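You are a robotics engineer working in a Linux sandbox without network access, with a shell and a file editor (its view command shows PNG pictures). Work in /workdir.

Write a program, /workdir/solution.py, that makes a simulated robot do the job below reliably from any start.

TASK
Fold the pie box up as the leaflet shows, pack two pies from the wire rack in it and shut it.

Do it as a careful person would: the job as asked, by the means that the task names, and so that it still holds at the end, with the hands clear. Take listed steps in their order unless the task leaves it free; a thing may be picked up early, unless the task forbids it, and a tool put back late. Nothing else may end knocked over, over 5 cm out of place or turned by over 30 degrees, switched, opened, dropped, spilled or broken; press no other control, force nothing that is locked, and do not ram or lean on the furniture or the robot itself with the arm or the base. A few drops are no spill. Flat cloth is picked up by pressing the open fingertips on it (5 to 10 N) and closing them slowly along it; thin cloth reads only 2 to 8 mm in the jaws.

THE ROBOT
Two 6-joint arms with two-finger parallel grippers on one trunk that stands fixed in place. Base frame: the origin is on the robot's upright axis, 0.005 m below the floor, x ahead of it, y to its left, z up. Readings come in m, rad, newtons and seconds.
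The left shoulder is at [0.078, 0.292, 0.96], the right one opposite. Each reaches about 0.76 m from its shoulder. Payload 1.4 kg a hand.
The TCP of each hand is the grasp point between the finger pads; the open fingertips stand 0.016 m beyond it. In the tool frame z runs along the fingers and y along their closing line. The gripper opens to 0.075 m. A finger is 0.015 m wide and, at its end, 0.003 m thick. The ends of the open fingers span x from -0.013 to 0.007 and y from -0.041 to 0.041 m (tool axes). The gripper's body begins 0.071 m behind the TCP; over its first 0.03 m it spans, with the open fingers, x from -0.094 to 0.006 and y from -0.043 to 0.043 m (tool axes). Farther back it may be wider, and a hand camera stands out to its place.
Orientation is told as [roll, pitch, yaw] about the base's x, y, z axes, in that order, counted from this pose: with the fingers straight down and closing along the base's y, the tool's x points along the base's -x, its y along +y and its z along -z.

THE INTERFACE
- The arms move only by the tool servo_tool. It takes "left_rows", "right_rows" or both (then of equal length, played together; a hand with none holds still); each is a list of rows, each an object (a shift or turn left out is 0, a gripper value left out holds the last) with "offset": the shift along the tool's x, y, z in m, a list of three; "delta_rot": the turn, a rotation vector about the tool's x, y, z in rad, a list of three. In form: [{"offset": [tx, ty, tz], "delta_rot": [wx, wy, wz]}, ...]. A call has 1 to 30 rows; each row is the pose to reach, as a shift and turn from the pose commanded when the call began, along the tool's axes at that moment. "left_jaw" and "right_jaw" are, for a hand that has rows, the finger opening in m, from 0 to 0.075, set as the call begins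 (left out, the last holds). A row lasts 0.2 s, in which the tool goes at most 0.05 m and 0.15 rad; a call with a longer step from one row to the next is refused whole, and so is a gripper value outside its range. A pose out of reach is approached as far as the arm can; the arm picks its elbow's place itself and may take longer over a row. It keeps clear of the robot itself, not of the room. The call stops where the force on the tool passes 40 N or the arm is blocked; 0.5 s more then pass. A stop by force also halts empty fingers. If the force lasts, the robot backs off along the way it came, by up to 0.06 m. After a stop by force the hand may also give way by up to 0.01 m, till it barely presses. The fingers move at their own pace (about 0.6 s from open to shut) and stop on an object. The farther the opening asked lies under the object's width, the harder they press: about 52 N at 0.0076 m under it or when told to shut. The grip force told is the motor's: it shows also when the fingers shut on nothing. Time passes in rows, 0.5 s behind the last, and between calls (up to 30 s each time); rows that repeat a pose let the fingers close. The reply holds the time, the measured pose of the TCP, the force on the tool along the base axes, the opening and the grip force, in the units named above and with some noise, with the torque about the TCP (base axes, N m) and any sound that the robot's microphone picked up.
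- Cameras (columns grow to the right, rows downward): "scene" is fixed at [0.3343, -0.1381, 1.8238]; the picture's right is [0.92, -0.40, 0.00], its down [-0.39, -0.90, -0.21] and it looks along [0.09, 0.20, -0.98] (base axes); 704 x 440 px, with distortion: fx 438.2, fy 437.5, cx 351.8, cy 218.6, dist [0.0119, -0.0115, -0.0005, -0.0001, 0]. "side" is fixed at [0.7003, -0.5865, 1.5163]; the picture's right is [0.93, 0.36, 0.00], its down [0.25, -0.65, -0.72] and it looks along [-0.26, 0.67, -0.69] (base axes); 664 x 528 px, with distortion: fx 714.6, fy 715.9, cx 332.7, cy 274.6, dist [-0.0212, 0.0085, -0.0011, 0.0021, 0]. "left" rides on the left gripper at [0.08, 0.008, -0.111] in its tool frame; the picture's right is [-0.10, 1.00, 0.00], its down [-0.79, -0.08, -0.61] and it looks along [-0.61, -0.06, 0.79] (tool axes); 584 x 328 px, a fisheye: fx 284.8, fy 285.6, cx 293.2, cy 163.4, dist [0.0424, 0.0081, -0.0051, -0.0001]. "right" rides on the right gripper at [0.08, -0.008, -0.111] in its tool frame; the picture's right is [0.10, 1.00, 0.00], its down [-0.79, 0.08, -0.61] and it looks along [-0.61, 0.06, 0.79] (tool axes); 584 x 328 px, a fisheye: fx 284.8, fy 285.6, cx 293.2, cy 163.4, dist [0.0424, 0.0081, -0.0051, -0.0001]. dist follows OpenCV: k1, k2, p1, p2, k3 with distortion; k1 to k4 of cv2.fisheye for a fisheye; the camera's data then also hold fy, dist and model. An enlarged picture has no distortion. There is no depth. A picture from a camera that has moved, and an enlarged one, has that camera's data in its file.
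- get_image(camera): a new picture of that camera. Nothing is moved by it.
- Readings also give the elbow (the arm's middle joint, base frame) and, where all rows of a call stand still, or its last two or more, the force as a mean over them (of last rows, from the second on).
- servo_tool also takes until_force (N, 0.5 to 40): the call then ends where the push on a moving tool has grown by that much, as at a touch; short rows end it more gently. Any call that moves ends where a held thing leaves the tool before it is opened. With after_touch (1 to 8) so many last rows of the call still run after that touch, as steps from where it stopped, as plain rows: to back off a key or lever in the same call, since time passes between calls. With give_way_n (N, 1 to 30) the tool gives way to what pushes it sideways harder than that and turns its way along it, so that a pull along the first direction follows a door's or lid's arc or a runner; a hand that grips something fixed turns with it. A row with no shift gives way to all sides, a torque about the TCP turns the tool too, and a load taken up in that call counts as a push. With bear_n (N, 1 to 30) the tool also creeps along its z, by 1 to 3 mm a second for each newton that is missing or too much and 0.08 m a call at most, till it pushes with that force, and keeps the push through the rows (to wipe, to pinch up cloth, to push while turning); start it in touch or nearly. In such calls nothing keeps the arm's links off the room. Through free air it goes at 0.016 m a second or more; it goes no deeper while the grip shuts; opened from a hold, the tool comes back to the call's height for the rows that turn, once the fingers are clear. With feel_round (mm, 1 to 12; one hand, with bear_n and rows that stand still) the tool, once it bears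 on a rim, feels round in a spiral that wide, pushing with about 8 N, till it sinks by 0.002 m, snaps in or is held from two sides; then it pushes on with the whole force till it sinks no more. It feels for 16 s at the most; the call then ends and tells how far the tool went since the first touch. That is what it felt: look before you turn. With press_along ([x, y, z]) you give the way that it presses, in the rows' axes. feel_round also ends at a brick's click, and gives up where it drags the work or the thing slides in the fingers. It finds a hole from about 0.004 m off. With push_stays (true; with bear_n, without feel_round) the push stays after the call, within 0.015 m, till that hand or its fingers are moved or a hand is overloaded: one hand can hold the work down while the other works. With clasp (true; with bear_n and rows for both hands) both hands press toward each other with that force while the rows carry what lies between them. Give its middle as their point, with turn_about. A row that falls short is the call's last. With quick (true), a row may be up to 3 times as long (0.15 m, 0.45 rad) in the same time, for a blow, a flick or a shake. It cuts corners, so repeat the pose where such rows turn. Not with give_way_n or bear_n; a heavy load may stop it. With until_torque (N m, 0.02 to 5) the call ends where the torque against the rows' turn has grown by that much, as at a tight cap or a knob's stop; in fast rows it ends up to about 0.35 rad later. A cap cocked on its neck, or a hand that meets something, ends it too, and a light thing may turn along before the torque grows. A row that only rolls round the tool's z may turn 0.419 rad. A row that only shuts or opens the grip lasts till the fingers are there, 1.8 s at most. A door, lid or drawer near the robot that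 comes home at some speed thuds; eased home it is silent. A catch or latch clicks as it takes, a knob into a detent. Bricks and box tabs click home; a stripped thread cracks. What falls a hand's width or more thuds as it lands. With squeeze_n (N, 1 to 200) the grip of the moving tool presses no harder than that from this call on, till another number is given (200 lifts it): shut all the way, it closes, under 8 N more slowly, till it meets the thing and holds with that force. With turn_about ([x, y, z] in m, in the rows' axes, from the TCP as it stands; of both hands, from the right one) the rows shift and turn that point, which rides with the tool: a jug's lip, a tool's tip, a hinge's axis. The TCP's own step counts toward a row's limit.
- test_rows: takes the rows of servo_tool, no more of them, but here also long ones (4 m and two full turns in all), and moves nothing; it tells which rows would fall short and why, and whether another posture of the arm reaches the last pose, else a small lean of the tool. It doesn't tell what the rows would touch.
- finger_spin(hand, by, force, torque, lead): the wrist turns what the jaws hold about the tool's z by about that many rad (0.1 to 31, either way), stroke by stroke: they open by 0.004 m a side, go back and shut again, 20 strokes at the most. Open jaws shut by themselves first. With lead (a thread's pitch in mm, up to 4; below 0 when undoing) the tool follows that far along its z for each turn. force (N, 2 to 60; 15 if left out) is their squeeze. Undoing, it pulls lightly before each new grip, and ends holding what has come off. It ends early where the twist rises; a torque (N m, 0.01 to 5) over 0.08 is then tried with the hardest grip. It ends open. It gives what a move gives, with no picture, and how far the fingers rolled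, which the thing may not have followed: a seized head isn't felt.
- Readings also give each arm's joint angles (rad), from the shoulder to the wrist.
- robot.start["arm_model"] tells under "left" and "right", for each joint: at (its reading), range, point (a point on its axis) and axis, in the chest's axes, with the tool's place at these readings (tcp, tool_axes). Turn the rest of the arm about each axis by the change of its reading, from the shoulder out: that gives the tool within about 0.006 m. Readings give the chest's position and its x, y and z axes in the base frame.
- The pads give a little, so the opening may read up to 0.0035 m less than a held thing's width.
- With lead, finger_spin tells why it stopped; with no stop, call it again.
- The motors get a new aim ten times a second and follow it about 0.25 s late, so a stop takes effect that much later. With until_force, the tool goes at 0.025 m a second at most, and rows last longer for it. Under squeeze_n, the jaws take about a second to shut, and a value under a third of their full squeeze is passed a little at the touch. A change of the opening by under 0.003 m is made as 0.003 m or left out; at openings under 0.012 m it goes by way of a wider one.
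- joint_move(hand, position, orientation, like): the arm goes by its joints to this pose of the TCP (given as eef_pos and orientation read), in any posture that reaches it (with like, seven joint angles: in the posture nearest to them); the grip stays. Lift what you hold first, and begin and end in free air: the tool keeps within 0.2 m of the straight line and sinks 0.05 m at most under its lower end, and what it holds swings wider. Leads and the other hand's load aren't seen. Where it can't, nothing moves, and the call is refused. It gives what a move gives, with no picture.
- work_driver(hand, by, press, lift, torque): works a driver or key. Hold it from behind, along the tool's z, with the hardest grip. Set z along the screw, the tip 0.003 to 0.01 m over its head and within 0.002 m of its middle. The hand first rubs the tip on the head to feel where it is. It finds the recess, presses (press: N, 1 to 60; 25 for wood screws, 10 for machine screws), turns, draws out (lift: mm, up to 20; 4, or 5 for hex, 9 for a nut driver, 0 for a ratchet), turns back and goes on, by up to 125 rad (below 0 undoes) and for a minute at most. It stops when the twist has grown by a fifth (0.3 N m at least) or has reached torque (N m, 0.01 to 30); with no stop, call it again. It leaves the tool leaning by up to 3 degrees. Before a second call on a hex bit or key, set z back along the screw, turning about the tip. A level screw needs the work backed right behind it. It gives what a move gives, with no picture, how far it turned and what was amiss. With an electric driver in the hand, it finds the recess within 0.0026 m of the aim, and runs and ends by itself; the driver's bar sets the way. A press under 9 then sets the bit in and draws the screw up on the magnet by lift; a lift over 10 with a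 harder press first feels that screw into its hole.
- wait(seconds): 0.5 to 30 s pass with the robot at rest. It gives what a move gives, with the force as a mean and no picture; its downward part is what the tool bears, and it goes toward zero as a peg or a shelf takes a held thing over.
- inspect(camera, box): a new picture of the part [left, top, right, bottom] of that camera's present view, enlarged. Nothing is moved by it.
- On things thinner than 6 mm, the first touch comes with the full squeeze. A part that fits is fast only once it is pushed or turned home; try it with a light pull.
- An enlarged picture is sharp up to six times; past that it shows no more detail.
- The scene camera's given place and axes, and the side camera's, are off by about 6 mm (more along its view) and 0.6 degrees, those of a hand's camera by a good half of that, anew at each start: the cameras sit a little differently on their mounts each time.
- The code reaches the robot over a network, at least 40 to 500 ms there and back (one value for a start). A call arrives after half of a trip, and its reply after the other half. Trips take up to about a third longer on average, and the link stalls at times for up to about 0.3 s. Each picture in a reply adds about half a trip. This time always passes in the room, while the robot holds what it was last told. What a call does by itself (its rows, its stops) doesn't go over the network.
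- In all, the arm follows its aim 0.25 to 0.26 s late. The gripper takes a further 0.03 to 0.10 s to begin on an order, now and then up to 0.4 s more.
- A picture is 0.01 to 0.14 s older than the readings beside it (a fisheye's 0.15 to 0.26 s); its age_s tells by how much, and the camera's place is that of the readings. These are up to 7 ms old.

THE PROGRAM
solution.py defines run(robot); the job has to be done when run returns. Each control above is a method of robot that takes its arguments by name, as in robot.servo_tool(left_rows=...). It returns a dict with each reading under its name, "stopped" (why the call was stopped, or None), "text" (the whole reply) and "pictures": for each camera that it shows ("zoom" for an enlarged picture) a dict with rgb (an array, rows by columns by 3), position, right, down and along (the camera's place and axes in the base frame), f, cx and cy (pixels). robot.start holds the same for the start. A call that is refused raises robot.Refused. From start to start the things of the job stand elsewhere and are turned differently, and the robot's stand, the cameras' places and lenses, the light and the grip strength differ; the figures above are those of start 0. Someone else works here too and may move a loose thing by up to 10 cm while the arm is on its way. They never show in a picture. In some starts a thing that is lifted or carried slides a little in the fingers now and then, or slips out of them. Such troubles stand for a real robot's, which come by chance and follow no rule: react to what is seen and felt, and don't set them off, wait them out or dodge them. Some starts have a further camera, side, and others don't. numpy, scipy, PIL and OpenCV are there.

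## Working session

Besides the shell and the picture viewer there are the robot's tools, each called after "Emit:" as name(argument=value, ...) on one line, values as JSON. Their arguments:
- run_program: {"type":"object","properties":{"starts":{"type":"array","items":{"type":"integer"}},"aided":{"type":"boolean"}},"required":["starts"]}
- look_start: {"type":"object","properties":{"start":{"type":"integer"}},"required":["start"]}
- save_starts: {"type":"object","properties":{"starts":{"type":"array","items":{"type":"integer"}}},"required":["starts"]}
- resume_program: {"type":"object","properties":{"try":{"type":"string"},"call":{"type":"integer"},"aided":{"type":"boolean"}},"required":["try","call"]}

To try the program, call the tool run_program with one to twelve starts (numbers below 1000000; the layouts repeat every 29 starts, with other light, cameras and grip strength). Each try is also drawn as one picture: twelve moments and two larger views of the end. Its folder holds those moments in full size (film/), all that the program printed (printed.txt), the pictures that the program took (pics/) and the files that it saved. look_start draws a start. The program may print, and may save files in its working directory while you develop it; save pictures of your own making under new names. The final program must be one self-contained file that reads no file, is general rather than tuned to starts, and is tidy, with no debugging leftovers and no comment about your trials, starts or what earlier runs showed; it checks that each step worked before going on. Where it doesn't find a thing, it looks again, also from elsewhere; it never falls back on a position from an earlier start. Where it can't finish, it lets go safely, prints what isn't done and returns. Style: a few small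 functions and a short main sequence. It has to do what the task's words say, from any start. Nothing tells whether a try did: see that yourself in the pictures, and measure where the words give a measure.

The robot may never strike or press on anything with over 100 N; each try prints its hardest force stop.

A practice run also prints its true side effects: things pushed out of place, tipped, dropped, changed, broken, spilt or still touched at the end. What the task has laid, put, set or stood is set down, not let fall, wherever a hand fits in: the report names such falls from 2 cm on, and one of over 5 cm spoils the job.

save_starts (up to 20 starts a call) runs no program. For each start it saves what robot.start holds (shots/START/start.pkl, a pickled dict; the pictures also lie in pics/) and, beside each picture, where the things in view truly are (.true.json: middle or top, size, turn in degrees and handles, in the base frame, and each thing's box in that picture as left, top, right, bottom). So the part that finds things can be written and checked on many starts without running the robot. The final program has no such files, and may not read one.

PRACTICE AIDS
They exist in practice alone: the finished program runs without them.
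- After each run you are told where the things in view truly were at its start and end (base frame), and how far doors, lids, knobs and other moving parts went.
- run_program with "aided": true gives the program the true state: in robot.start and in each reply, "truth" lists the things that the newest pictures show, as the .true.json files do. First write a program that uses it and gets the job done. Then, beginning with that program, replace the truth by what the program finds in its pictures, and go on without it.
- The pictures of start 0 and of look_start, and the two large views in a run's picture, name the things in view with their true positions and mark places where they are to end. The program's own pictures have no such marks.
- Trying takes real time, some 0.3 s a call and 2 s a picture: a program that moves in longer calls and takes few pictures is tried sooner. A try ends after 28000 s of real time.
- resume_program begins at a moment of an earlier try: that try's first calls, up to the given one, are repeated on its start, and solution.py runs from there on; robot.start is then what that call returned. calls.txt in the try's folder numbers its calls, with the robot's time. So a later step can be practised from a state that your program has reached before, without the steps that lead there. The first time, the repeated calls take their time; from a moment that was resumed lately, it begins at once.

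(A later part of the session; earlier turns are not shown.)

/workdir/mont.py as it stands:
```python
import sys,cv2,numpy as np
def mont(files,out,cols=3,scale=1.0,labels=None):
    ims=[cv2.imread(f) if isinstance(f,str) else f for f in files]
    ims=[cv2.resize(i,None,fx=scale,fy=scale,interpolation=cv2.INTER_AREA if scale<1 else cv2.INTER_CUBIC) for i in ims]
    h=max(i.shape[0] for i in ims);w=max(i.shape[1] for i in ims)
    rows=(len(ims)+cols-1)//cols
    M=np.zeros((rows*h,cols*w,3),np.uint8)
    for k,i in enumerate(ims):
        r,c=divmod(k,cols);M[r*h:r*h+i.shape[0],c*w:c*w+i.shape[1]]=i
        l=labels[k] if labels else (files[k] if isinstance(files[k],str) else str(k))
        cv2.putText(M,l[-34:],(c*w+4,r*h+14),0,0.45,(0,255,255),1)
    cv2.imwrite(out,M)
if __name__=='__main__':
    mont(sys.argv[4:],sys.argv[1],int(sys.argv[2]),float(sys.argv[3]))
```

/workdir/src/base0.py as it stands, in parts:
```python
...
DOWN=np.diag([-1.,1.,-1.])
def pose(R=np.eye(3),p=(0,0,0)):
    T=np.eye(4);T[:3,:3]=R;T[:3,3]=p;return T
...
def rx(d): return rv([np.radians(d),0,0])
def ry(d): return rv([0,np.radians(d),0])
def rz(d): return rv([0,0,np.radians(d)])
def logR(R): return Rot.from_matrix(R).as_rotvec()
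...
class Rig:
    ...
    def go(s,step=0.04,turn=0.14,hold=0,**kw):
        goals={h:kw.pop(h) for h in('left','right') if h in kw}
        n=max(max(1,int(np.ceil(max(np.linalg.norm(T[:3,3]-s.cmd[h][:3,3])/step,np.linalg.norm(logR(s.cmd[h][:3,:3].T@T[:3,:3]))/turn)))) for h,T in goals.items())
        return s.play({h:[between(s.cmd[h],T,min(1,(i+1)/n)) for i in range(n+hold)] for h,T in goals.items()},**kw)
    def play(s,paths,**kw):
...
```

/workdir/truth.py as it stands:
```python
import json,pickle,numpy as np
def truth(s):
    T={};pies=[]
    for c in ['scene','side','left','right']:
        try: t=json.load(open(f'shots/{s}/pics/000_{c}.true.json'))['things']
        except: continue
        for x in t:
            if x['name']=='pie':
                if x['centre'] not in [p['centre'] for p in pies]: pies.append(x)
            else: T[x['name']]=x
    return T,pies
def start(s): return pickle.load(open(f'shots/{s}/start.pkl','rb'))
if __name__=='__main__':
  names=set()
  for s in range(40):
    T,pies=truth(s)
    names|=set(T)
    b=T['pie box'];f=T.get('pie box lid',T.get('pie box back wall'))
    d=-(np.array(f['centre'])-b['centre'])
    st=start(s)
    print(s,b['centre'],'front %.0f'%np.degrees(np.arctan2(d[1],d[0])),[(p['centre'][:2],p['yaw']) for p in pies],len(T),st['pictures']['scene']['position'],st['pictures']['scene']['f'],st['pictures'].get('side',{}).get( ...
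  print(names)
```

Emit:
run_program(starts=[7], aided=true)

```text
start 7: the program ran to its end; ended at 34 s after 38 calls; force stops 0; side effects: none; picture: runs/004_start7/film.png
truly, at the start (base frame, m): pie box middle [0.481, 0.089, 0.723], turned 31.0 degrees; pie middle [0.607, -0.192, 0.749], turned -133.0 degrees; pie box inside top [0.481, 0.09, 0.725], turned 31.0 degrees; pie middle [0.671, -0.132, 0.75], turned -140.0 degrees; pie box left back ear middle [0.341, 0.113, 0.723], turned to 0.0 degrees (shut 90.0, open 0.0); pie box left lid wing middle [0.302, 0.198, 0.723], turned to 0.0 degrees (shut 90.0, open 0.0); pie box left side middle [0.39, 0.033, 0.723], turned to 0.0 degrees (shut 90.0, open 0.0); pie box back wall middle [0.432, 0.169, 0.723], turned to -0.0 degrees (shut 90.0, open 0.0); pie box lid middle [0.385, 0.246, 0.723], turned to 0.0 degrees (shut 90.0, open 0.0); pie box lid flap middle [0.341, 0.318, 0.723], turned to 0.0 degrees (shut 90.0, open 0.0); pie box left front ear middle [0.44, -0.048, 0.723], turned to -0.0 degrees (shut 90.0, open 0.0); pie box right lid wing middle [0.466, 0.298, 0.723], turned to 0.0 degrees (shut 90.0, open 0.0); pie box right back ear middle [0.524, 0.225, 0.723], turned to 0.0 degrees (shut 90.0, open 0.0); pie box front wall middle [0.531, 0.008, 0.723], turned to -0.0 degrees (shut 90.0, open 0.0); pie box right side middle [0.573, 0.144, 0.723], turned to -0.0 degrees (shut 90.0, open 0.0); pie box wall top middle [0.546, -0.017, 0.723], turned to -0.0 degrees (shut 90.0, open 0.0)
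truly, at the end (base frame, m): pie box middle [0.481, 0.089, 0.723], turned 31.0 degrees; pie middle [0.607, -0.192, 0.749], turned -133.0 degrees; pie box inside top [0.481, 0.09, 0.725], turned 31.0 degrees; pie middle [0.671, -0.132, 0.75], turned -140.0 degrees; pie box left side middle [0.39, 0.033, 0.723], turned to 0.0 degrees (shut 90.0, open 0.0); pie box left front ear middle [0.44, -0.048, 0.723], turned to -0.0 degrees (shut 90.0, open 0.0); pie box front wall middle [0.531, 0.008, 0.723], turned to -0.0 degrees (shut 90.0, open 0.0); pie box left back ear middle [0.341, 0.113, 0.723], turned to 0.0 degrees (shut 90.0, open 0.0); pie box back wall middle [0.432, 0.169, 0.723], turned to -0.0 degrees (shut 90.0, open 0.0); pie box wall top middle [0.546, -0.017, 0.723], turned to -0.0 degrees (shut 90.0, open 0.0); pie box inner wall middle [0.561, -0.041, 0.723], turned to -0.0 degrees (shut 90.0, open 0.0); pie box right side middle [0.573, 0.144, 0.723], turned to -0.0 degrees (shut 90.0, open 0.0); pie box right front ear middle [0.622, 0.063, 0.723], turned to -0.0 degrees (shut 90.0, open 0.0); pie box left lid wing middle [0.302, 0.198, 0.723], turned to 0.0 degrees (shut 90.0, open 0.0); pie box right back ear middle [0.524, 0.225, 0.723], turned to 0.0 degrees (shut 90.0, open 0.0); pie box lid middle [0.385, 0.246, 0.723], turned to 0.0 degrees (shut 90.0, open 0.0)
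truly, parts that move: pie box left back ear turns from 90 (shut) to 0 (open) degrees: 0 at the start, 0 to 0 on the way, 0 at the end; pie box left lid wing turns from 90 (shut) to 0 (open) degrees: 0 at the start, 0 to 0 on the way, 0 at the end; pie box left side turns from 90 (shut) to 0 (open) degrees: 0 at the start, 0 to 0 on the way, 0 at the end; pie box back wall turns from 90 (shut) to 0 (open) degrees: -0 at the start, -0 to -0 on the way, -0 at the end; pie box lid turns from 90 (shut) to 0 (open) degrees: 0 at the start, 0 to 0 on the way, 0 at the end; pie box lid flap turns from 90 (shut) to 0 (open) degrees: 0 at the start, 0 to 0 on the way, 0 at the end; pie box left front ear turns from 90 (shut) to 0 (open) degrees: -0 at the start, -0 to -0 on the way, -0 at the end; pie box right lid wing turns from 90 (shut) to 0 (open) degrees: 0 at the start, 0 to 0 on the way, 0 at the end
.7] [-0.1262 -0.6879 -0.7773] [-11.9, 7.3, 0.6] [0.543, 1.033, 0.0, 1.061, 1.035, 1.574, -0.258]
1.2648539543151855
(0, 0, 0.01) t 15.6 err [-2.2  0.5 -3.7] [ 0.406   0.1599 -0.608 ] [-4.4, 1.5, -1.9] [0.541, 1.035, 0.0, 1.052, 1.061, 1.576, -0.253]
(0, 0, 0.02) t 16.3 err [-4.1  1.6 -8.9] [ 0.8146  0.806  -0.6074] [-1.3, 0.1, -2.6] [0.541, 1.033, 0.0, 1.037, 1.091, 1.576, -0.253]
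(0, 0, 0.01) t 17.1 err [-2.1  0.2 -0.4] [ 0.4879  0.3215 -0.608 ] [1.4, -1.2, 0.4] [0.541, 1.035, 0.0, 1.038, 1.079, 1.576, -0.253]
(0, 0, 0) t 17.9 err [ 2.1 -2.5  8.6] [-0.1652 -0.7286 -0.4906] [-0.8, -0.3, 2.6] [0.541, 1.035, 0.0, 1.038, 1.056, 1.576, -0.253]
(0.005, 0, 0) t 18.6 err [-1.3 -1.3  3. ] [ 0.1207 -0.2839 -0.3207] [-11.0, 5.8, 1.2] [0.539, 1.056, 0.0, 1.021, 1.061, 1.576, -0.253]
(0.01, 0, 0) t 19.4 err [ 0.6 -2.5  4.6] [-0.1214 -0.8508  0.0259] [-6.7, 3.7, -0.1] [0.532, 1.075, 0.0, 0.976, 1.075, 1.576, -0.251]
(0.02, 0, 0) t 20.2 err [ 0.8 -2.   4.6] [-0.0384 -0.7699  0.3119] [-11.9, 5.9, 0.7] [0.522, 1.127, 0.0, 0.874, 1.127, 1.578, -0.258]
(0.01, 0, 0) t 21.0 err [ -2.8   4.7 -10.3] [1.1726 1.339  0.1965] [9.1, -4.8, -2.5] [0.524, 1.122, 0.0, 0.953, 1.096, 1.576, -0.258]
(0, 0, 0) t 21.7 err [-1.1  4.2 -6.4] [ 0.7705  0.9312 -0.0906] [13.8, -8.8, -2.8] [0.532, 1.068, 0.0, 1.044, 1.052, 1.574, -0.253]
(0, 0.005, 0) t 22.5 err [-3.5  2.4 -6.7] [0.971  1.1356 0.1389] [8.9, -5.0, -2.2] [0.529, 1.054, 0.0, 1.07, 1.042, 1.574, -0.255]
(0, 0.01, 0) t 23.3 err [-4.6 -0.3 -7.1] [0.9704 1.136  0.1962] [7.2, -5.5, -2.4] [0.525, 1.045, 0.0, 1.091, 1.031, 1.574, -0.257]
(0, 0.02, 0) t 24.1 err [-3.7  0.4 -6.6] [0.8883 1.1368 0.3114] [7.7, -4.6, -0.8] [0.506, 1.023, 0.0, 1.131, 1.012, 1.574, -0.274]
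(0, 0.01, 0) t 24.8 err [ 0.   4.7 -2.3] [0.4452 0.2844 0.1942] [0.7, 0.5, -1.0] [0.513, 1.025, 0.0, 1.108, 1.018, 1.574, -0.271]
(0, 0, 0) t 25.6 err [3.8 1.  5.6] [-0.2844 -1.0126 -0.0877] [-1.1, 1.2, 1.4] [0.534, 1.028, 0.0, 1.061, 1.033, 1.576, -0.253]
t 27.9 err [ -0.1 -13.2  -2.4] [-5.5164  1.5697 -5.1454] [-10.8, 6.2, 1.1] [0.517, 1.21, 0.0, 0.754, 1.524, 2.178, 0.527]
t 30.7 err [-12.4  -9.1   1.1] [-3.914   2.0708 -5.1453] [5.4, -2.3, 0.1] [0.328, 0.876, 0.0, 1.419, 0.653, 0.82, 0.326]
t 33.8 err [-13.4  -9.   -0.9] [-4.2208  2.38   -5.4621] [4.6, -0.8, -1.1] [0.278, 0.794, 0.0, 1.726, 0.482, 0.806, 1.824]
left hand would fall short: row 1 (row 1: joint 6 at its end (1 is at the shoulder); short by 0.392 m and 0.017 rad; no clear posture reaches the last pose from here)
```

```bash
cd /workdir; head -c 5000 runs/004_start7/printed.txt | head -62; ls runs/004_start7/pics | grep png | tr '\n' ' '; python3 mont.py v/a.jpg 4 0.85 runs/004_start7/pics/*_zoom.png
```

```text
time: 1.6
left_eef_pos: [0.3057, 0.1298, 0.9936]
left_orientation: [0.024, 0.017, -0.003]
left_contact_force: [0.3, 0.3, 0.1]
left_mean force: [0.02, 0.25, 0.1]
left_torque: [0.02, 0.03, 0.03]
left_grip_width: 0.0749
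left_grasp_force: 0.1
left_joint angles: [0.538, 0.272, 0.0, 1.464, 1.433, 1.583, 0.532]
left_elbow: [0.1379, 0.2531, 1.2141]
right_eef_pos: [0.3147, -0.5426, 0.9349]
right_orientation: [-0.017, -0.01, -0.004]
right_contact_force: [0.5, 0.1, -0.4]
right_mean force: [0.05, 0.0, 0.12]
right_torque: [0.02, -0.02, -0.01]
right_grip_width: 0.0749
right_grasp_force: 0.1
right_joint angles: [-0.679, 0.428, 0.0, 1.482, 1.215, 1.578, -0.677]
right_elbow: [0.1611, -0.3811, 1.2]
chest position: [0.0001, 0.0003, 0.96]
chest axes: [[1.0, 0.0, 0.0], [0.0, 1.0, 0.0], [0.0, 0.0, 1.0]] dict_keys(['stopped', 'text', 'time', 'left_eef_pos', 'left_orientation', 'left_contact_force', 'left_mean force', 'left_torque', 'left_grip_width', 'left_grasp_force', 'left_joint angles', 'left_elbow', 'right_eef_pos', 'right_orientation', 'right_contact_force', 'right_mean force', 'right_torque', 'right_grip_width', 'right_grasp_force', 'right_joint angles', 'right_elbow', 'chest position', 'chest axes', 'truth', 'pictures']) 0.9171411991119385
t 1.6 err [0.1 0.2 0. ] [-0.     -0.      0.1146] [0.3, 0.3, 0.1] [0.538, 0.272, 0.0, 1.464, 1.433, 1.583, 0.532]
t 3.5 err [-4.5  1.4  4.1] [0.8017 0.4019 0.1118] [-6.9, 3.2, 2.1] [0.475, 1.014, 0.0, 1.101, 1.038, 1.58, 0.475]
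1.2740259170532227
time: 3.5
left_eef_pos: [0.4455, 0.0814, 0.7841]
left_orientation: [0.014, 0.007, 0.002]
left_contact_force: [-6.9, 3.2, 2.1]
left_torque: [0.09, 0.06, 0.14]
left_grip_width: 0.0749
left_grasp_force: 0.0
left_joint angles: [0.475, 1.014, 0.0, 1.101, 1.038, 1.58, 0.475]
left_elbow: [0.2771, 0.1889, 1.099]
right_eef_pos: [0.3147, -0.5426, 0.9349]
right_orientation: [-0.017, -0.01, -0.004]
right_contact_force: [-0.1, 1.4, -0.1]
right_torque: [0.02, 0.0, -0.02]
right_grip_width: 0.0749
right_grasp_force: 0.2
right_joint angles: [-0.679, 0.428, 0.0, 1.482, 1.215, 1.578, -0.677]
right_elbow: [0.1611, -0.3811, 1.2]
left joints allow a turn about the tool's z of: [2.618, -1.571]
chest position: [0.0001, 0.0003, 0.96]
chest axes: [[1.0, 0.0, 0.0], [0.0, 1.0, 0.0], [0.0, 0.0, 1.0]] dict_keys(['stopped', 'text', 'time', 'left_eef_pos', 'left_orientation', 'left_contact_force', 'left_torque', 'left_grip_width', 'left_grasp_force', 'left_joint angles', 'left_elbow', 'right_eef_pos', 'right_orientation', 'right_contact_force', 'right_torque', 'right_grip_width', 'right_grasp_force', 'right_joint angles', 'right_elbow', "left joints allow a turn about the tool's z of", 'chest position', 'chest axes', 'truth', 'pictures']) dict_keys([])
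t 6.8 err [-2.2  3.8 -6.5] [ 0.6885  1.088  -0.0964] [-1.1, 0.6, 0.1] [0.419, 0.813, 0.0, 1.525, 0.824, 1.574, 1.988]
1.9011485576629639
t 12.3 err [-2.2  4.2 -7.3] [0.909  0.9812 0.9128] [8.1, -4.7, -1.9] [0.59, 0.979, 0.0, 1.216, 0.969, 1.574, -0.965]
3.2964091300964355
t 14.5 err [ 0.8 -1.6  3.7] [-0.1262 -0.6879 -0.7773] [-11.9, 7.3, 0.6] [0.543, 1.033, 0.0, 1.061, 1.035, 1.574, -0.258]
1.2648539543151855
(0, 0, 0.01) t 15.6 err [-2.2  0.5 -3.7] [ 0.406   0.1599 -0.608 ] [-4.4, 1.5, -1.9] [0.541, 1.035, 0.0, 1.052, 1.061, 1.576, -0.253]
(0, 0, 0.02) t 16.3 err [-4.1  1.6 -8.9] [ 0.8146  0.806  -0.6074] [-1.3, 0.1, -2.6] [0.541, 1.033, 0.0, 1.037, 1.091, 1.576, -0.253]
(0, 0, 0.01) t 17.1 err [-2.1  0.2 -0.4] [ 0.4879  0.3215 -0.608 ] [1.4, -1.2, 0.4] [0.541, 1.035, 0.0, 1.038, 1.079, 1.576, -0.253]
(0, 0, 0) t 17.9 err [ 2.1 -2.5  8.6] [-0.1652 -0.7286 -0.4906] [-0.8, -0.3, 2.6] [0.541, 1.035, 0.0, 1.038, 1.056, 1.576, -0.253]
(0.005, 0, 0) t 18.6 err [-1.3 -1.3  3. ] [ 0.1207 -0.2839 -0.3207] [-11.0, 5.8, 1.2] [0.539, 1.056, 0.0, 1.021, 1.061, 1.576, -0.253]
(0.01, 0, 0) t 19.4 err [ 0.6 -2.5  4.6] [-0.1214 -0.8508  0.0259] [-6.7, 3.7, -0.1] [0.532, 1.075, 0.0, 0.976, 1.075, 1.576, -0.251]
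(0.02, 0, 0) t 20.2 err [ 0.8 -2.   4.6] [-0.0384 -0.7699  0.3119] [-11.9, 5.9, 0.7] [0.522, 1.127, 0.0, 0.874, 1.127, 1.578, -0.258]
(0.01, 0, 0) t 21.0 err [ -2.8   4.7 -10.3] [1.1726 1.339  0.1965] [9.1, -4.8, -2.5] [0.524, 1.122, 0.0, 0.953, 1.096, 1.576, -0.258]
(0, 0, 0) t 21.7 err [-1.1  4.2 -6.4] [ 0.7705  0.9312 -0.0906] [13.8, -8.8, -2.8] [0.532, 1.068, 0.0, 1.044, 1.052, 1.574, -0.253]
(0, 0.005, 0) t 22.5 err [-3.5  2.4 -6.7] [0.971  1.1356 0.1389] [8.9, -5.0, -2.2] [0.529, 1.054, 0.0, 1.07, 1.042, 1.574, -0.255]
(0, 0.01, 0) t 23.3 err [-4.6 -0.3 -7.1] [0.9704 1.136  0.1962] [7.2, -5.5, -2.4] [0.525, 1.045, 0.0, 1.091, 1.031, 1.574, -0.257]
(0, 0.02, 0) t 24.1 err [-3.7  0.4 -6.6] [0.8883 1.1368 0.3114] [7.7, -4.6, -0.8] [0.506, 1.023, 0.0, 1.131, 1.012, 1.574, -0.274]
000_left.png 000_right.png 000_scene.png 000_side.png 003_zoom.png 004_zoom.png 005_left.png 008_zoom.png 009_zoom.png 010_left.png 013_zoom.png 014_zoom.png 015_left.png 017_zoom.png 018_zoom.png 019_left.png 037_zoom.png 040_zoom.png 042_zoom.png 
```

View /workdir/v/a.jpg

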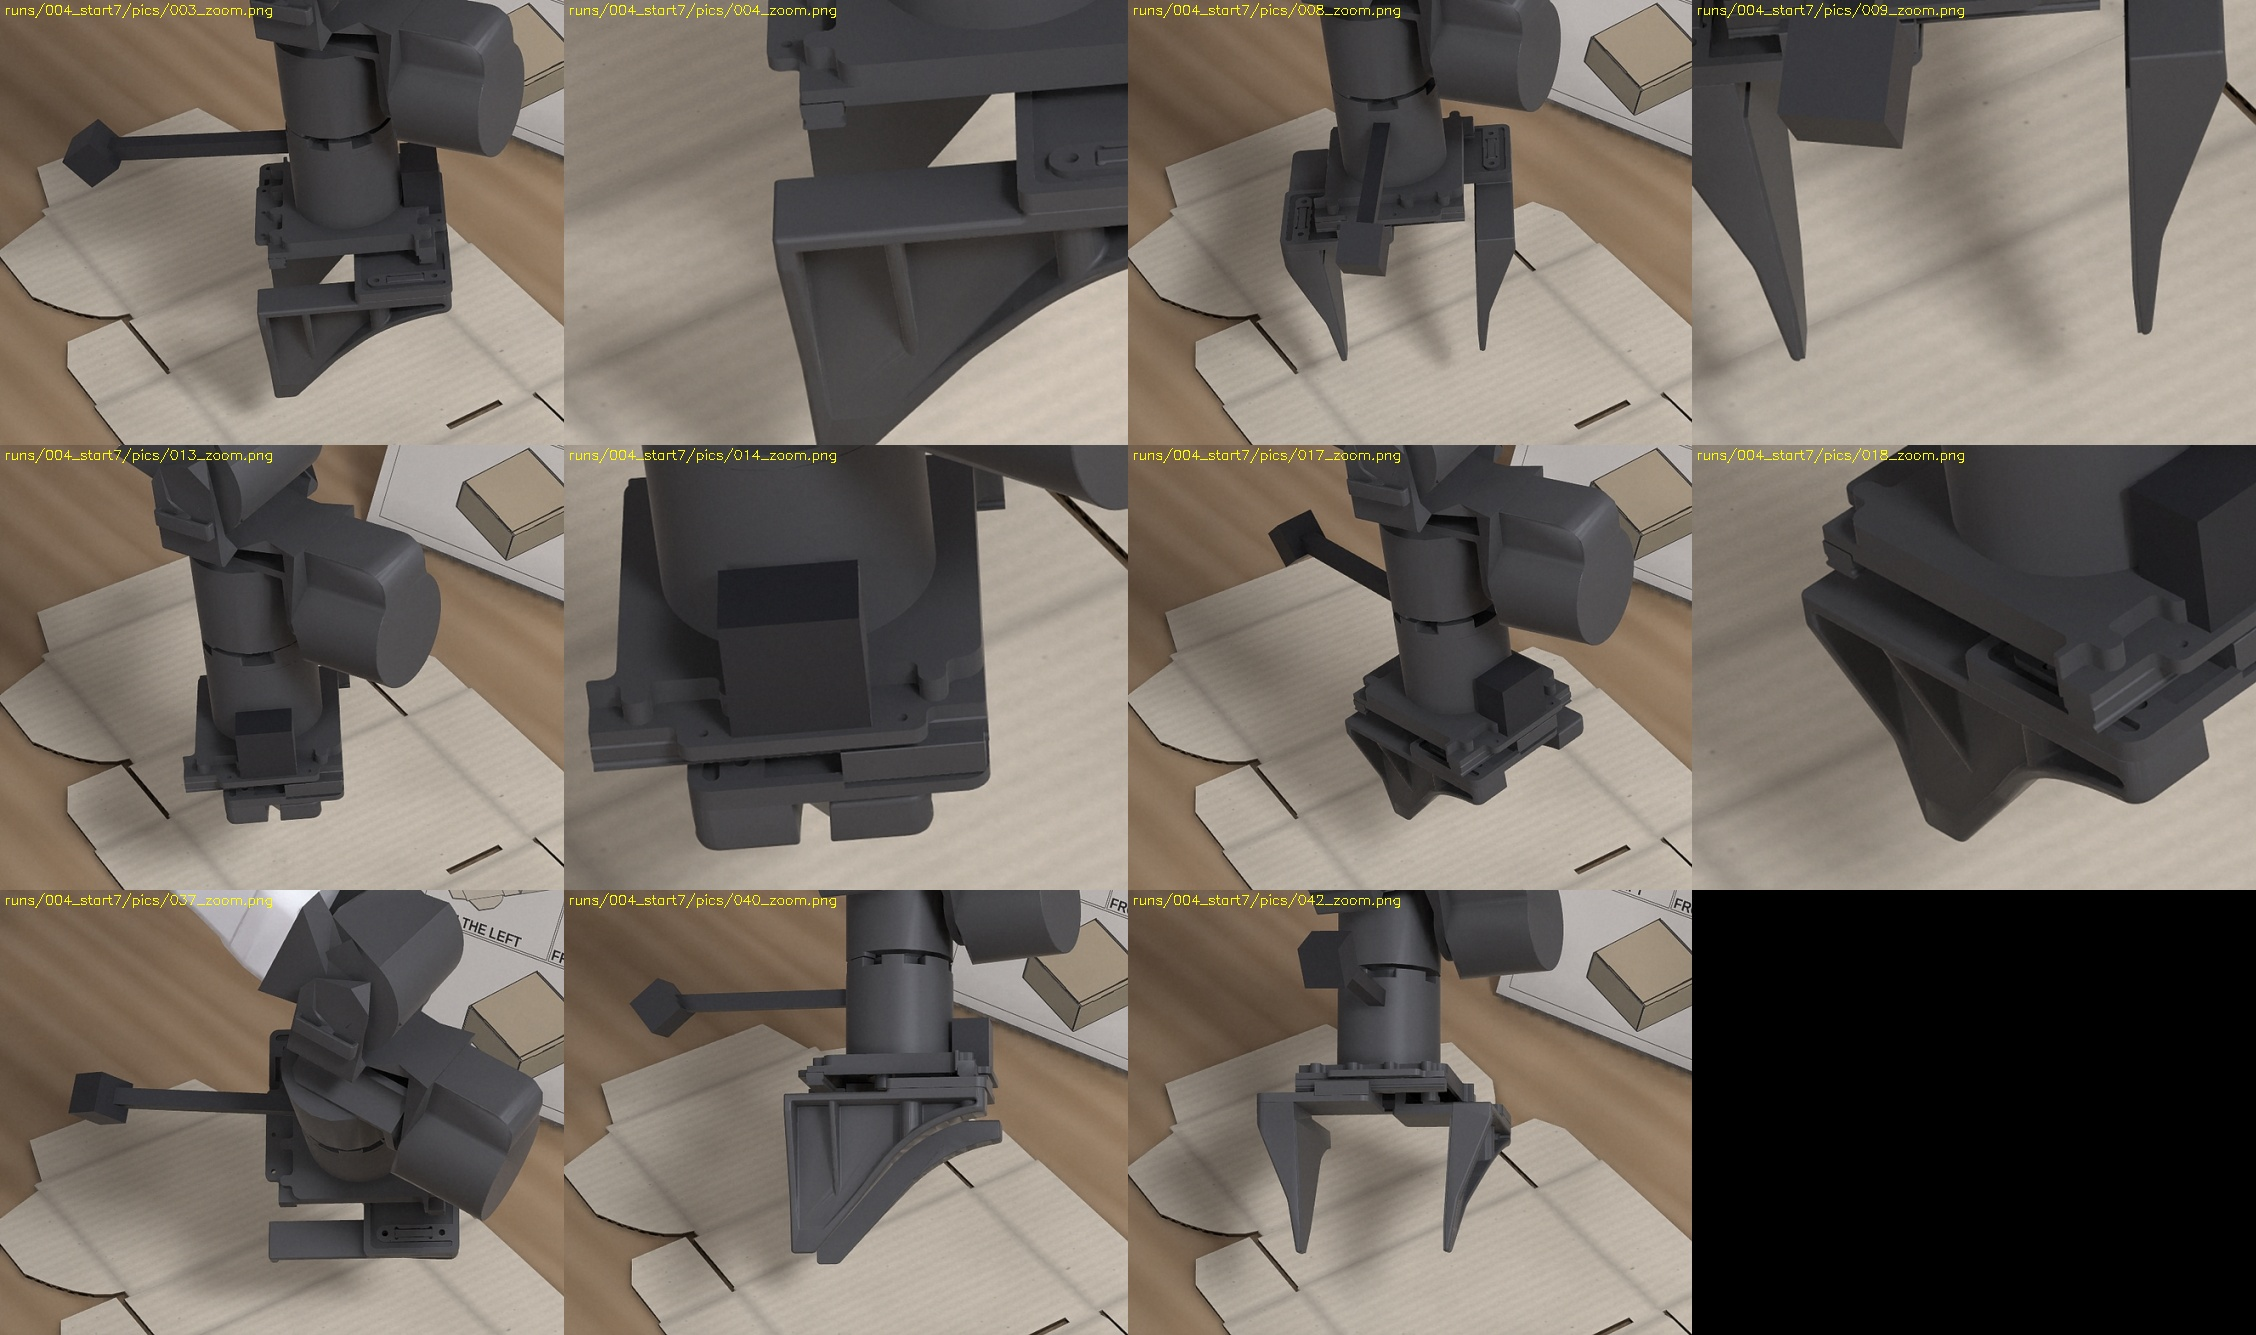

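```bash
cd /workdir; cat > src/kin0.py <<'E'
J6=[0,1,3,4,5,6]
class Kin:
    def __init__(s,m,chest):
        s.q0=np.array(m['at'])[J6];s.lim=np.array(m['range'])[J6]
        s.pt=np.array(m['point'])[J6]+chest;ax=np.array(m['axis'])[J6];s.ax=ax/np.linalg.norm(ax,axis=1)[:,None]
        s.T0=pose(Rot.from_matrix(np.array(m['tool_axes']).T).as_matrix(),np.array(m['tcp'])+chest)
    def chain(s,q):
        R=np.eye(3);p=np.zeros(3);pts=[];axs=[]
        Rs=Rot.from_rotvec(s.ax*(q-s.q0)[:,None]).as_matrix()
        for i in range(6):
            pts.append(R@s.pt[i]+p);axs.append(R@s.ax[i])
            p=p+R@(s.pt[i]-Rs[i]@s.pt[i]);R=R@Rs[i]
        return pose(R,p)@s.T0,np.array(pts),np.array(axs)
    def fk(s,q): return s.chain(q)[0]
    def jac(s,q):
        T,pts,axs=s.chain(q);return T,np.hstack([np.cross(axs,T[:3,3]-pts),axs]).T
    def ik(s,G,q):
        q=np.array(q,float)
        for it in range(60):
            T,J=s.jac(q);e=np.r_[G[:3,3]-T[:3,3],logR(G[:3,:3]@T[:3,:3].T)]
            if np.abs(e).max()<1e-6:break
            d=np.linalg.solve(J.T@J+1e-5*np.eye(6),J.T@e)
            q+=d*min(1,0.3/np.abs(d).max())
        return q
E
python3 - <<'E'
exec(open('src/base0.py').read());exec(open('src/kin0.py').read())
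from truth import *
for s in [0,7,3]:
  st=start(s)
  for h in['left','right']:
    K=Kin(st['arm_model'][h],np.array([0,0,.96]))
    T,p,a=K.chain(np.array([0,0,np.pi/2,np.pi/2,np.pi/2,0]))
    print(s,h,st['chest position'],T[:3].ravel());
    if s==0:print(np.c_[p,a])
E
cat > src/t.py <<'E'
def run(robot):
    g=Rig(robot)
    K={h:Kin(robot.start['arm_model'][h],np.array([0,0,.96])) for h in('left','right')}
    q={h:K[h].q0.copy() for h in K}
    for h in K: g.cmd[h]=K[h].fk(q[h])
    g.go(left=pose(DOWN,[0.40,0.2,0.82]),right=pose(DOWN,[0.42,-0.2,0.84]))
    c={h:K[h].ik(g.cmd[h],q[h]) for h in K};q=dict(c)
    rng=np.random.default_rng(0);log=[]
    for i in range(90):
        sc=[0.08,0.02,0.008][i%3];n=int(rng.choice([2,4,10]))
        q2={h:(c[h] if i%3==0 else q[h])+rng.uniform(-sc,sc,6) for h in K}
        if i%3==0:n=max(n,4)
        r=g.play({h:[K[h].fk(q[h]+(q2[h]-q[h])*(k+1)/n) for k in range(n)] for h in K})
        q=q2
        log.append((n,q2,{k:v for k,v in r.items() if k!='pictures'}))
        if i%10==0:
            r=robot.wait(seconds=1);log.append((0,q2,{k:v for k,v in r.items() if k!='pictures'}))
    pickle.dump(log,open('log.pkl','wb'))
E
cat src/base0.py src/kin0.py src/t.py > solution.py
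```

```text
0 left [0.0, 0.0002, 0.96] [-1.     -0.0001 -0.0002  0.2809 -0.0001  1.     -0.      0.3     0.0002 -0.     -1.      1.0437]
[[ 0.06    0.3     0.9191  0.      0.     -1.    ]
 [ 0.08    0.3     0.96   -0.      1.      0.    ]
 [ 0.08    0.3     1.224  -0.      1.     -0.    ]
 [ 0.325   0.3     1.284  -0.      1.     -0.    ]
 [ 0.3645  0.3     1.2099  1.     -0.     -0.0002]
 [ 0.325   0.3     1.1747  0.0002  0.      1.    ]]
0 right [0.0, 0.0002, 0.96] [-1.      0.     -0.      0.281   0.      1.     -0.     -0.3     0.     -0.     -1.      1.0437]
[[ 0.06   -0.3     0.9191  0.      0.      1.    ]
 [ 0.08   -0.3     0.96    0.      1.      0.    ]
 [ 0.0799 -0.3     1.224   0.      1.      0.    ]
 [ 0.3251 -0.3     1.284   0.      1.     -0.    ]
 [ 0.3645 -0.3     1.21   -1.      0.      0.    ]
 [ 0.325  -0.3     1.1747 -0.     -0.0001 -1.    ]]
7 left [0.0001, 0.0003, 0.96] [-1.      0.      0.      0.281   0.      1.     -0.0001  0.3    -0.     -0.0001 -1.      1.0437]
7 right [0.0001, 0.0003, 0.96] [-1.     -0.0001  0.0001  0.281  -0.0001  1.     -0.     -0.3    -0.0001 -0.     -1.      1.0437]
3 left [0.0001, 0.0, 0.96] [-1.     -0.     -0.      0.281  -0.      1.     -0.      0.3     0.     -0.     -1.      1.0437]
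3 right [0.0001, 0.0, 0.96] [-1.     -0.0001 -0.      0.2809 -0.0001  1.     -0.     -0.3     0.     -0.     -1.      1.0437]
```

Emit:
run_program(starts=[7,1])

```text
start 7: the program ran to its end; ended at 175 s after 100 calls; force stops 0; side effects: none; picture: runs/005_start7/film.png
truly, at the start (base frame, m): pie box middle [0.481, 0.089, 0.723], turned 31.0 degrees; pie middle [0.607, -0.192, 0.749], turned -133.0 degrees; pie box inside top [0.481, 0.09, 0.725], turned 31.0 degrees; pie middle [0.671, -0.132, 0.75], turned -140.0 degrees; pie box left back ear middle [0.341, 0.113, 0.723], turned to 0.0 degrees (shut 90.0, open 0.0); pie box left lid wing middle [0.302, 0.198, 0.723], turned to 0.0 degrees (shut 90.0, open 0.0); pie box left side middle [0.39, 0.033, 0.723], turned to 0.0 degrees (shut 90.0, open 0.0); pie box back wall middle [0.432, 0.169, 0.723], turned to -0.0 degrees (shut 90.0, open 0.0); pie box lid middle [0.385, 0.246, 0.723], turned to 0.0 degrees (shut 90.0, open 0.0); pie box lid flap middle [0.341, 0.318, 0.723], turned to 0.0 degrees (shut 90.0, open 0.0); pie box left front ear middle [0.44, -0.048, 0.723], turned to -0.0 degrees (shut 90.0, open 0.0); pie box right lid wing middle [0.466, 0.298, 0.723], turned to 0.0 degrees (shut 90.0, open 0.0); pie box right back ear middle [0.524, 0.225, 0.723], turned to 0.0 degrees (shut 90.0, open 0.0); pie box front wall middle [0.531, 0.008, 0.723], turned to -0.0 degrees (shut 90.0, open 0.0); pie box right side middle [0.573, 0.144, 0.723], turned to -0.0 degrees (shut 90.0, open 0.0); pie box wall top middle [0.546, -0.017, 0.723], turned to -0.0 degrees (shut 90.0, open 0.0)
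truly, at the end (base frame, m): pie box middle [0.481, 0.089, 0.723], turned 31.0 degrees; pie middle [0.607, -0.192, 0.749], turned -133.0 degrees; pie box inside top [0.481, 0.09, 0.725], turned 31.0 degrees; pie middle [0.671, -0.132, 0.75], turned -140.0 degrees; pie box back wall middle [0.432, 0.169, 0.723], turned to -0.0 degrees (shut 90.0, open 0.0); pie box lid middle [0.385, 0.246, 0.723], turned to 0.0 degrees (shut 90.0, open 0.0); pie box left lid wing middle [0.302, 0.198, 0.723], turned to 0.0 degrees (shut 90.0, open 0.0); pie box left back ear middle [0.341, 0.113, 0.723], turned to 0.0 degrees (shut 90.0, open 0.0); pie box right lid wing middle [0.466, 0.298, 0.723], turned to 0.0 degrees (shut 90.0, open 0.0); pie box right back ear middle [0.524, 0.225, 0.723], turned to 0.0 degrees (shut 90.0, open 0.0); pie box lid flap middle [0.341, 0.318, 0.723], turned to 0.0 degrees (shut 90.0, open 0.0); pie box left side middle [0.39, 0.033, 0.723], turned to 0.0 degrees (shut 90.0, open 0.0); pie box right side middle [0.573, 0.144, 0.723], turned to -0.0 degrees (shut 90.0, open 0.0); pie box left front ear middle [0.44, -0.048, 0.723], turned to -0.0 degrees (shut 90.0, open 0.0); pie box front wall middle [0.531, 0.008, 0.723], turned to -0.0 degrees (shut 90.0, open 0.0); wire rack middle [0.639, -0.162, 0.729], turned 133.0 degrees
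truly, parts that move: pie box left back ear turns from 90 (shut) to 0 (open) degrees: 0 at the start, 0 to 0 on the way, 0 at the end; pie box left lid wing turns from 90 (shut) to 0 (open) degrees: 0 at the start, 0 to 0 on the way, 0 at the end; pie box left side turns from 90 (shut) to 0 (open) degrees: 0 at the start, 0 to 0 on the way, 0 at the end; pie box back wall turns from 90 (shut) to 0 (open) degrees: -0 at the start, -0 to -0 on the way, -0 at the end; pie box lid turns from 90 (shut) to 0 (open) degrees: 0 at the start, 0 to 0 on the way, 0 at the end; pie box lid flap turns from 90 (shut) to 0 (open) degrees: 0 at the start, 0 to 0 on the way, 0 at the end; pie box left front ear turns from 90 (shut) to 0 (open) degrees: -0 at the start, -0 to -0 on the way, -0 at the end; pie box right lid wing turns from 90 (shut) to 0 (open) degrees: 0 at the start, 0 to 0 on the way, 0 at the end

start 1: the program ran to its end; ended at 211 s after 100 calls; force stops 0; side effects: none; picture: runs/005_start1/film.png
truly, at the start (base frame, m): pie box middle [0.352, 0.151, 0.725], turned 23.0 degrees; pie middle [0.383, -0.16, 0.751], turned -173.0 degrees; pie box inside top [0.351, 0.152, 0.726], turned 23.0 degrees; pie middle [0.471, -0.155, 0.751], turned -180.0 degrees; wire rack middle [0.427, -0.157, 0.73], turned 93.0 degrees; pie box inner wall middle [0.41, 0.01, 0.725], turned to -0.0 degrees (shut 90.0, open 0.0); pie box wall top middle [0.399, 0.036, 0.725], turned to -0.0 degrees (shut 90.0, open 0.0); pie box left front ear middle [0.289, 0.022, 0.725], turned to -0.0 degrees (shut 90.0, open 0.0); pie box back wall middle [0.315, 0.238, 0.725], turned to -0.0 degrees (shut 90.0, open 0.0); pie box left back ear middle [0.217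, 0.197, 0.725], turned to 0.0 degrees (shut 90.0, open 0.0); pie box left side middle [0.253, 0.109, 0.725], turned to 0.0 degrees (shut 90.0, open 0.0); pie box front wall middle [0.388, 0.063, 0.725], turned to -0.0 degrees (shut 90.0, open 0.0); pie box lid middle [0.281, 0.321, 0.725], turned to 0.0 degrees (shut 90.0, open 0.0); pie box left lid wing middle [0.191, 0.287, 0.725], turned to 0.0 degrees (shut 90.0, open 0.0); pie box right back ear middle [0.415, 0.279, 0.725], turned to 0.0 degrees (shut 90.0, open 0.0); pie box right side middle [0.451, 0.192, 0.725], turned to -0.0 degrees (shut 90.0, open 0.0)
truly, at the end (base frame, m): pie box middle [0.352, 0.151, 0.725], turned 23.0 degrees; pie middle [0.383, -0.16, 0.751], turned -173.0 degrees; pie box inside top [0.351, 0.152, 0.726], turned 23.0 degrees; pie middle [0.471, -0.155, 0.751], turned -180.0 degrees; pie box right side middle [0.451, 0.192, 0.725], turned to -0.0 degrees (shut 90.0, open 0.0); pie box right back ear middle [0.415, 0.279, 0.725], turned to 0.0 degrees (shut 90.0, open 0.0); pie box back wall middle [0.315, 0.238, 0.725], turned to -0.0 degrees (shut 90.0, open 0.0); wire rack middle [0.427, -0.157, 0.73], turned 93.0 degrees; pie box right front ear middle [0.487, 0.104, 0.725], turned to -0.0 degrees (shut 90.0, open 0.0); pie box front wall middle [0.388, 0.063, 0.725], turned to -0.0 degrees (shut 90.0, open 0.0); pie box wall top middle [0.399, 0.036, 0.725], turned to -0.0 degrees (shut 90.0, open 0.0); pie box right lid wing middle [0.369, 0.36, 0.725], turned to 0.0 degrees (shut 90.0, open 0.0); pie box lid middle [0.281, 0.321, 0.725], turned to 0.0 degrees (shut 90.0, open 0.0); pie box left side middle [0.253, 0.109, 0.725], turned to 0.0 degrees (shut 90.0, open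 0.0); pie box left back ear middle [0.217, 0.197, 0.725], turned to 0.0 degrees (shut 90.0, open 0.0); pie box inner wall middle [0.41, 0.01, 0.725], turned to -0.0 degrees (shut 90.0, open 0.0)
truly, parts that move: pie box inner wall turns from 90 (shut) to 0 (open) degrees: -0 at the start, -0 to -0 on the way, -0 at the end; pie box wall top turns from 90 (shut) to 0 (open) degrees: -0 at the start, -0 to -0 on the way, -0 at the end; pie box left front ear turns from 90 (shut) to 0 (open) degrees: -0 at the start, -0 to -0 on the way, -0 at the end; pie box back wall turns from 90 (shut) to 0 (open) degrees: -0 at the start, -0 to -0 on the way, -0 at the end; pie box left back ear turns from 90 (shut) to 0 (open) degrees: 0 at the start, 0 to 0 on the way, 0 at the end; pie box left side turns from 90 (shut) to 0 (open) degrees: 0 at the start, 0 to 0 on the way, 0 at the end; pie box front wall turns from 90 (shut) to 0 (open) degrees: -0 at the start, -0 to -0 on the way, -0 at the end; pie box lid turns from 90 (shut) to 0 (open) degrees: 0 at the start, 0 to 0 on the way, 0 at the end
```

```bash
cd /workdir; python3 - <<'E'
exec(open('src/base0.py').read());exec(open('src/kin0.py').read())
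from truth import *
for s in [7,1]:
  L=pickle.load(open(f'runs/005_start{s}/log.pkl','rb'))
  st=start(s)
  for h in['left','right']:
    K=Kin(st['arm_model'][h],np.array([0,0,.96]))
    qc=np.array([l[1][h] for l in L]);qm=np.array([l[2][h+'_joint angles'] for l in L])[:,J6]
    e=qc-qm;dq=np.diff(qm,axis=0,prepend=qm[:1])
    print(s,h,'fk err',np.abs(np.array([K.fk(q)[:3,3]-l[2][h+'_eef_pos'] for q,l in zip(qm,L)])).max(0))
    tau=np.array([K.jac(q)[1].T@np.r_[l[2][h+'_contact_force'],l[2][h+'_torque']] for q,l in zip(qm,L)])
    for j in range(6):
        up=e[dq[:,j]>0.004,j]*1000;dn=e[dq[:,j]<-0.004,j]*1000
        k=np.polyfit(e[:,j],tau[:,j],1)
        print('  j%d up %.1f±%.1f dn %.1f±%.1f range %.1f %.1f'%(j+1,up.mean(),up.std(),dn.mean(),dn.std(),e[:,j].min()*1000,e[:,j].max()*1000),'kp',k,np.std(np.polyval(k,e[:,j])-tau[:,j]).round(3))
    w=[i for i,l in enumerate(L) if l[0]==0]
    print('  wait drift',np.abs(dq[w]).max(0))
E
```

```text
7 left fk err [0.0007 0.0007 0.0007]
  j1 up 5.8±1.6 dn -3.6±2.6 range -8.7 9.6 kp [-34.7663   0.0028] 0.214
  j2 up 11.4±2.5 dn -17.3±2.8 range -22.1 17.7 kp [-5.0013  0.1622] 0.568
  j3 up 5.8±4.1 dn -8.0±3.4 range -14.4 13.8 kp [-115.4081    0.0283] 1.03
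  j4 up 6.6±4.1 dn -8.2±3.9 range -20.1 15.5 kp [-3.2745  0.0647] 0.939
  j5 up 9.5±2.6 dn -9.0±3.1 range -16.1 13.9 kp [-5.3767  0.0313] 0.126
  j6 up 7.1±2.8 dn -4.2±2.8 range -9.2 12.0 kp [-5.8023 -0.0118] 0.07
  wait drift [0.002 0.002 0.    0.001 0.    0.   ]
7 right fk err [0.0006 0.0006 0.0006]
  j1 up 4.3±1.8 dn -4.3±2.7 range -9.4 7.4 kp [-42.0026   0.0478] 0.206
  j2 up 10.4±3.0 dn -18.1±2.7 range -23.1 16.3 kp [-15.2168   0.0696] 0.556
  j3 up 5.6±3.2 dn -6.3±3.6 range -14.1 17.0 kp [-90.408    0.0255] 1.082
  j4 up 6.9±3.6 dn -8.4±5.3 range -16.9 15.6 kp [-25.4703  -0.0515] 0.893
  j5 up 8.7±1.9 dn -9.3±2.5 range -14.4 11.7 kp [-6.7003  0.0011] 0.12
  j6 up 6.7±3.3 dn -6.8±2.2 range -10.4 12.2 kp [-7.0681  0.0112] 0.071
  wait drift [0.002 0.005 0.    0.002 0.002 0.   ]
1 left fk err [0.0008 0.0008 0.0007]
  j1 up 3.5±1.9 dn -3.2±2.5 range -6.6 7.2 kp [-25.8881   0.0173] 0.17
  j2 up 11.6±2.6 dn -19.1±2.2 range -23.6 15.4 kp [-4.4883  0.1516] 0.552
  j3 up 6.0±3.9 dn -6.5±5.0 range -15.4 15.5 kp [-90.2943   0.0562] 1.044
  j4 up 8.7±5.5 dn -10.2±5.3 range -17.8 18.2 kp [11.7941  0.0282] 0.851
  j5 up 10.2±3.3 dn -9.7±4.4 range -15.9 15.9 kp [-5.7976  0.0066] 0.094
  j6 up 7.5±4.2 dn -7.1±2.7 range -12.3 16.0 kp [-6.0949 -0.0017] 0.063
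  wait drift [0.002 0.002 0.    0.002 0.    0.   ]
1 right fk err [0.0007 0.0007 0.0007]
  j1 up 3.6±2.1 dn -3.6±2.7 range -8.3 8.6 kp [-36.4557   0.0286] 0.224
  j2 up 9.7±4.5 dn -18.0±3.3 range -25.4 17.9 kp [-23.1302   0.121 ] 0.622
  j3 up 6.1±4.2 dn -6.8±4.9 range -20.8 14.0 kp [-128.4695    0.2344] 1.014
  j4 up 6.7±4.1 dn -7.6±4.9 range -15.8 14.9 kp [-5.0902  0.0876] 0.915
  j5 up 9.8±2.7 dn -9.4±3.4 range -14.8 16.2 kp [-4.1416  0.0257] 0.117
  j6 up 6.0±3.1 dn -5.4±3.0 range -10.5 11.0 kp [-7.4517 -0.0055] 0.067
  wait drift [0.002 0.    0.002 0.002 0.002 0.002]
```

```bash
cd /workdir; cat > rect.py <<'E'
import json,cv2,numpy as np
def loadpic(f):
    c=json.load(open(f.replace('.png','.json')));c={k:(np.array(v) if isinstance(v,list) else v) for k,v in c.items()};c['rgb']=cv2.imread(f)[...,::-1].copy();return c
def proj(c,P):
    d=P-c['position'];z=d@c['along'];return np.stack([c['cx']+c['f']*(d@c['right'])/z,c['cy']+c['f']*(d@c['down'])/z],-1)
if __name__=='__main__':
    out=[]
    for f in['005','006']:
        c=loadpic(f'runs/003_start7/pics/{f}_zoom.png')
        S=3.6
        X,Y=np.meshgrid(np.arange(-310,200,1/S),np.arange(150,-150,-1/S))
        a=np.radians(-58.6)
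        P=np.stack([0.4813+(X*np.cos(a)-Y*np.sin(a))/1000,0.0887+(X*np.sin(a)+Y*np.cos(a))/1000,0*X+0.7248],-1)
        uv=proj(c,P).astype(np.float32)
        im=cv2.remap(c['rgb'][...,::-1],uv[...,0],uv[...,1],cv2.INTER_CUBIC)
        im=cv2.convertScaleAbs(im,alpha=1.6,beta=-40)
        for x in range(-300,200,10):
            for y in range(-140,150,10):
                cv2.circle(im,(int((x+310)*S),int((150-y)*S)),2 if x%50==0 and y%50==0 else 1,(255,0,0),-1)
        out.append(im)
    cv2.imwrite('v/a.jpg',np.vstack(out))
E
python3 rect.py
```

```text
(no output)
```

View /workdir/v/a.jpg

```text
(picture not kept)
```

```bash
cd /workdir; cat > src/t.py <<'E'
def run(robot):
    g=Rig(robot)
    K={h:Kin(robot.start['arm_model'][h],np.array([0,0,.96])) for h in('left','right')}
    q={h:K[h].q0.copy() for h in K}
    for h in K: g.cmd[h]=K[h].fk(q[h])
    box=np.array([t for t in robot.start['truth'] if t['name']=='pie box'][0]['centre'])
    def goq(h,q2,**kw):
        n=int(np.abs(q2-q[h]).sum()/0.14)+3
        n=max(n,int(np.abs(q2-q[h])[:3].sum()/0.07)+1)
        r=g.play({h:[K[h].fk(q[h]+(q2-q[h])*min(1,(k+1)/n)) for k in range(n+1)]},**kw);q[h]=q2;return r
    rng=np.random.default_rng(0);log=[]
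    home={h:K[h].ik(pose(DOWN,[0.3,0.45 if h=='left' else -0.4,1.0]),q[h]) for h in K}
    for h in K: goq(h,home[h])
    log.append(('scene',None,robot.get_image(camera='scene')))
    for h in K:
        n=0
        while n<28:
            p=box+np.r_[rng.uniform(-.1,.04),rng.uniform(-.12,.12),rng.uniform(.07,.18)]
            az=np.degrees(np.arctan2(p[1]-K[h].pt[0][1],p[0]-0.06))
            T=pose(rz(az)@ry(-rng.uniform(-10,45))@rx(rng.uniform(-35,35))@rz(rng.uniform(-100,100))@DOWN,p)
            cam=T[:3,3]+T[:3,:3]@[.08,0,-.111];al=T[:3,:3]@[-.4,0,.92]
            hit=cam+al*(box[2]-cam[2])/al[2]
            if np.linalg.norm(hit-box)>0.1: continue
            q2=K[h].ik(T,home[h])
            if np.abs(K[h].fk(q2)-T).max()>1e-4 or (q2<K[h].lim[:,0]+.08).any() or (q2>K[h].lim[:,1]-.08).any() or q2[2]<0.5: continue
            q1=q[h].copy()
            r=goq(h,q2,**{h+'_jaw':[0.075,0.04,0][n%3]});n+=1
            r2=robot.get_image(camera=h)
            log.append((h,(q1,q2),{**r,**r2}))
        goq(h,home[h])
    print(r2.keys())
    pickle.dump(log,open('log.pkl','wb'))
E
cat src/base0.py src/kin0.py src/t.py > solution.py
```

```text
(no output)
```

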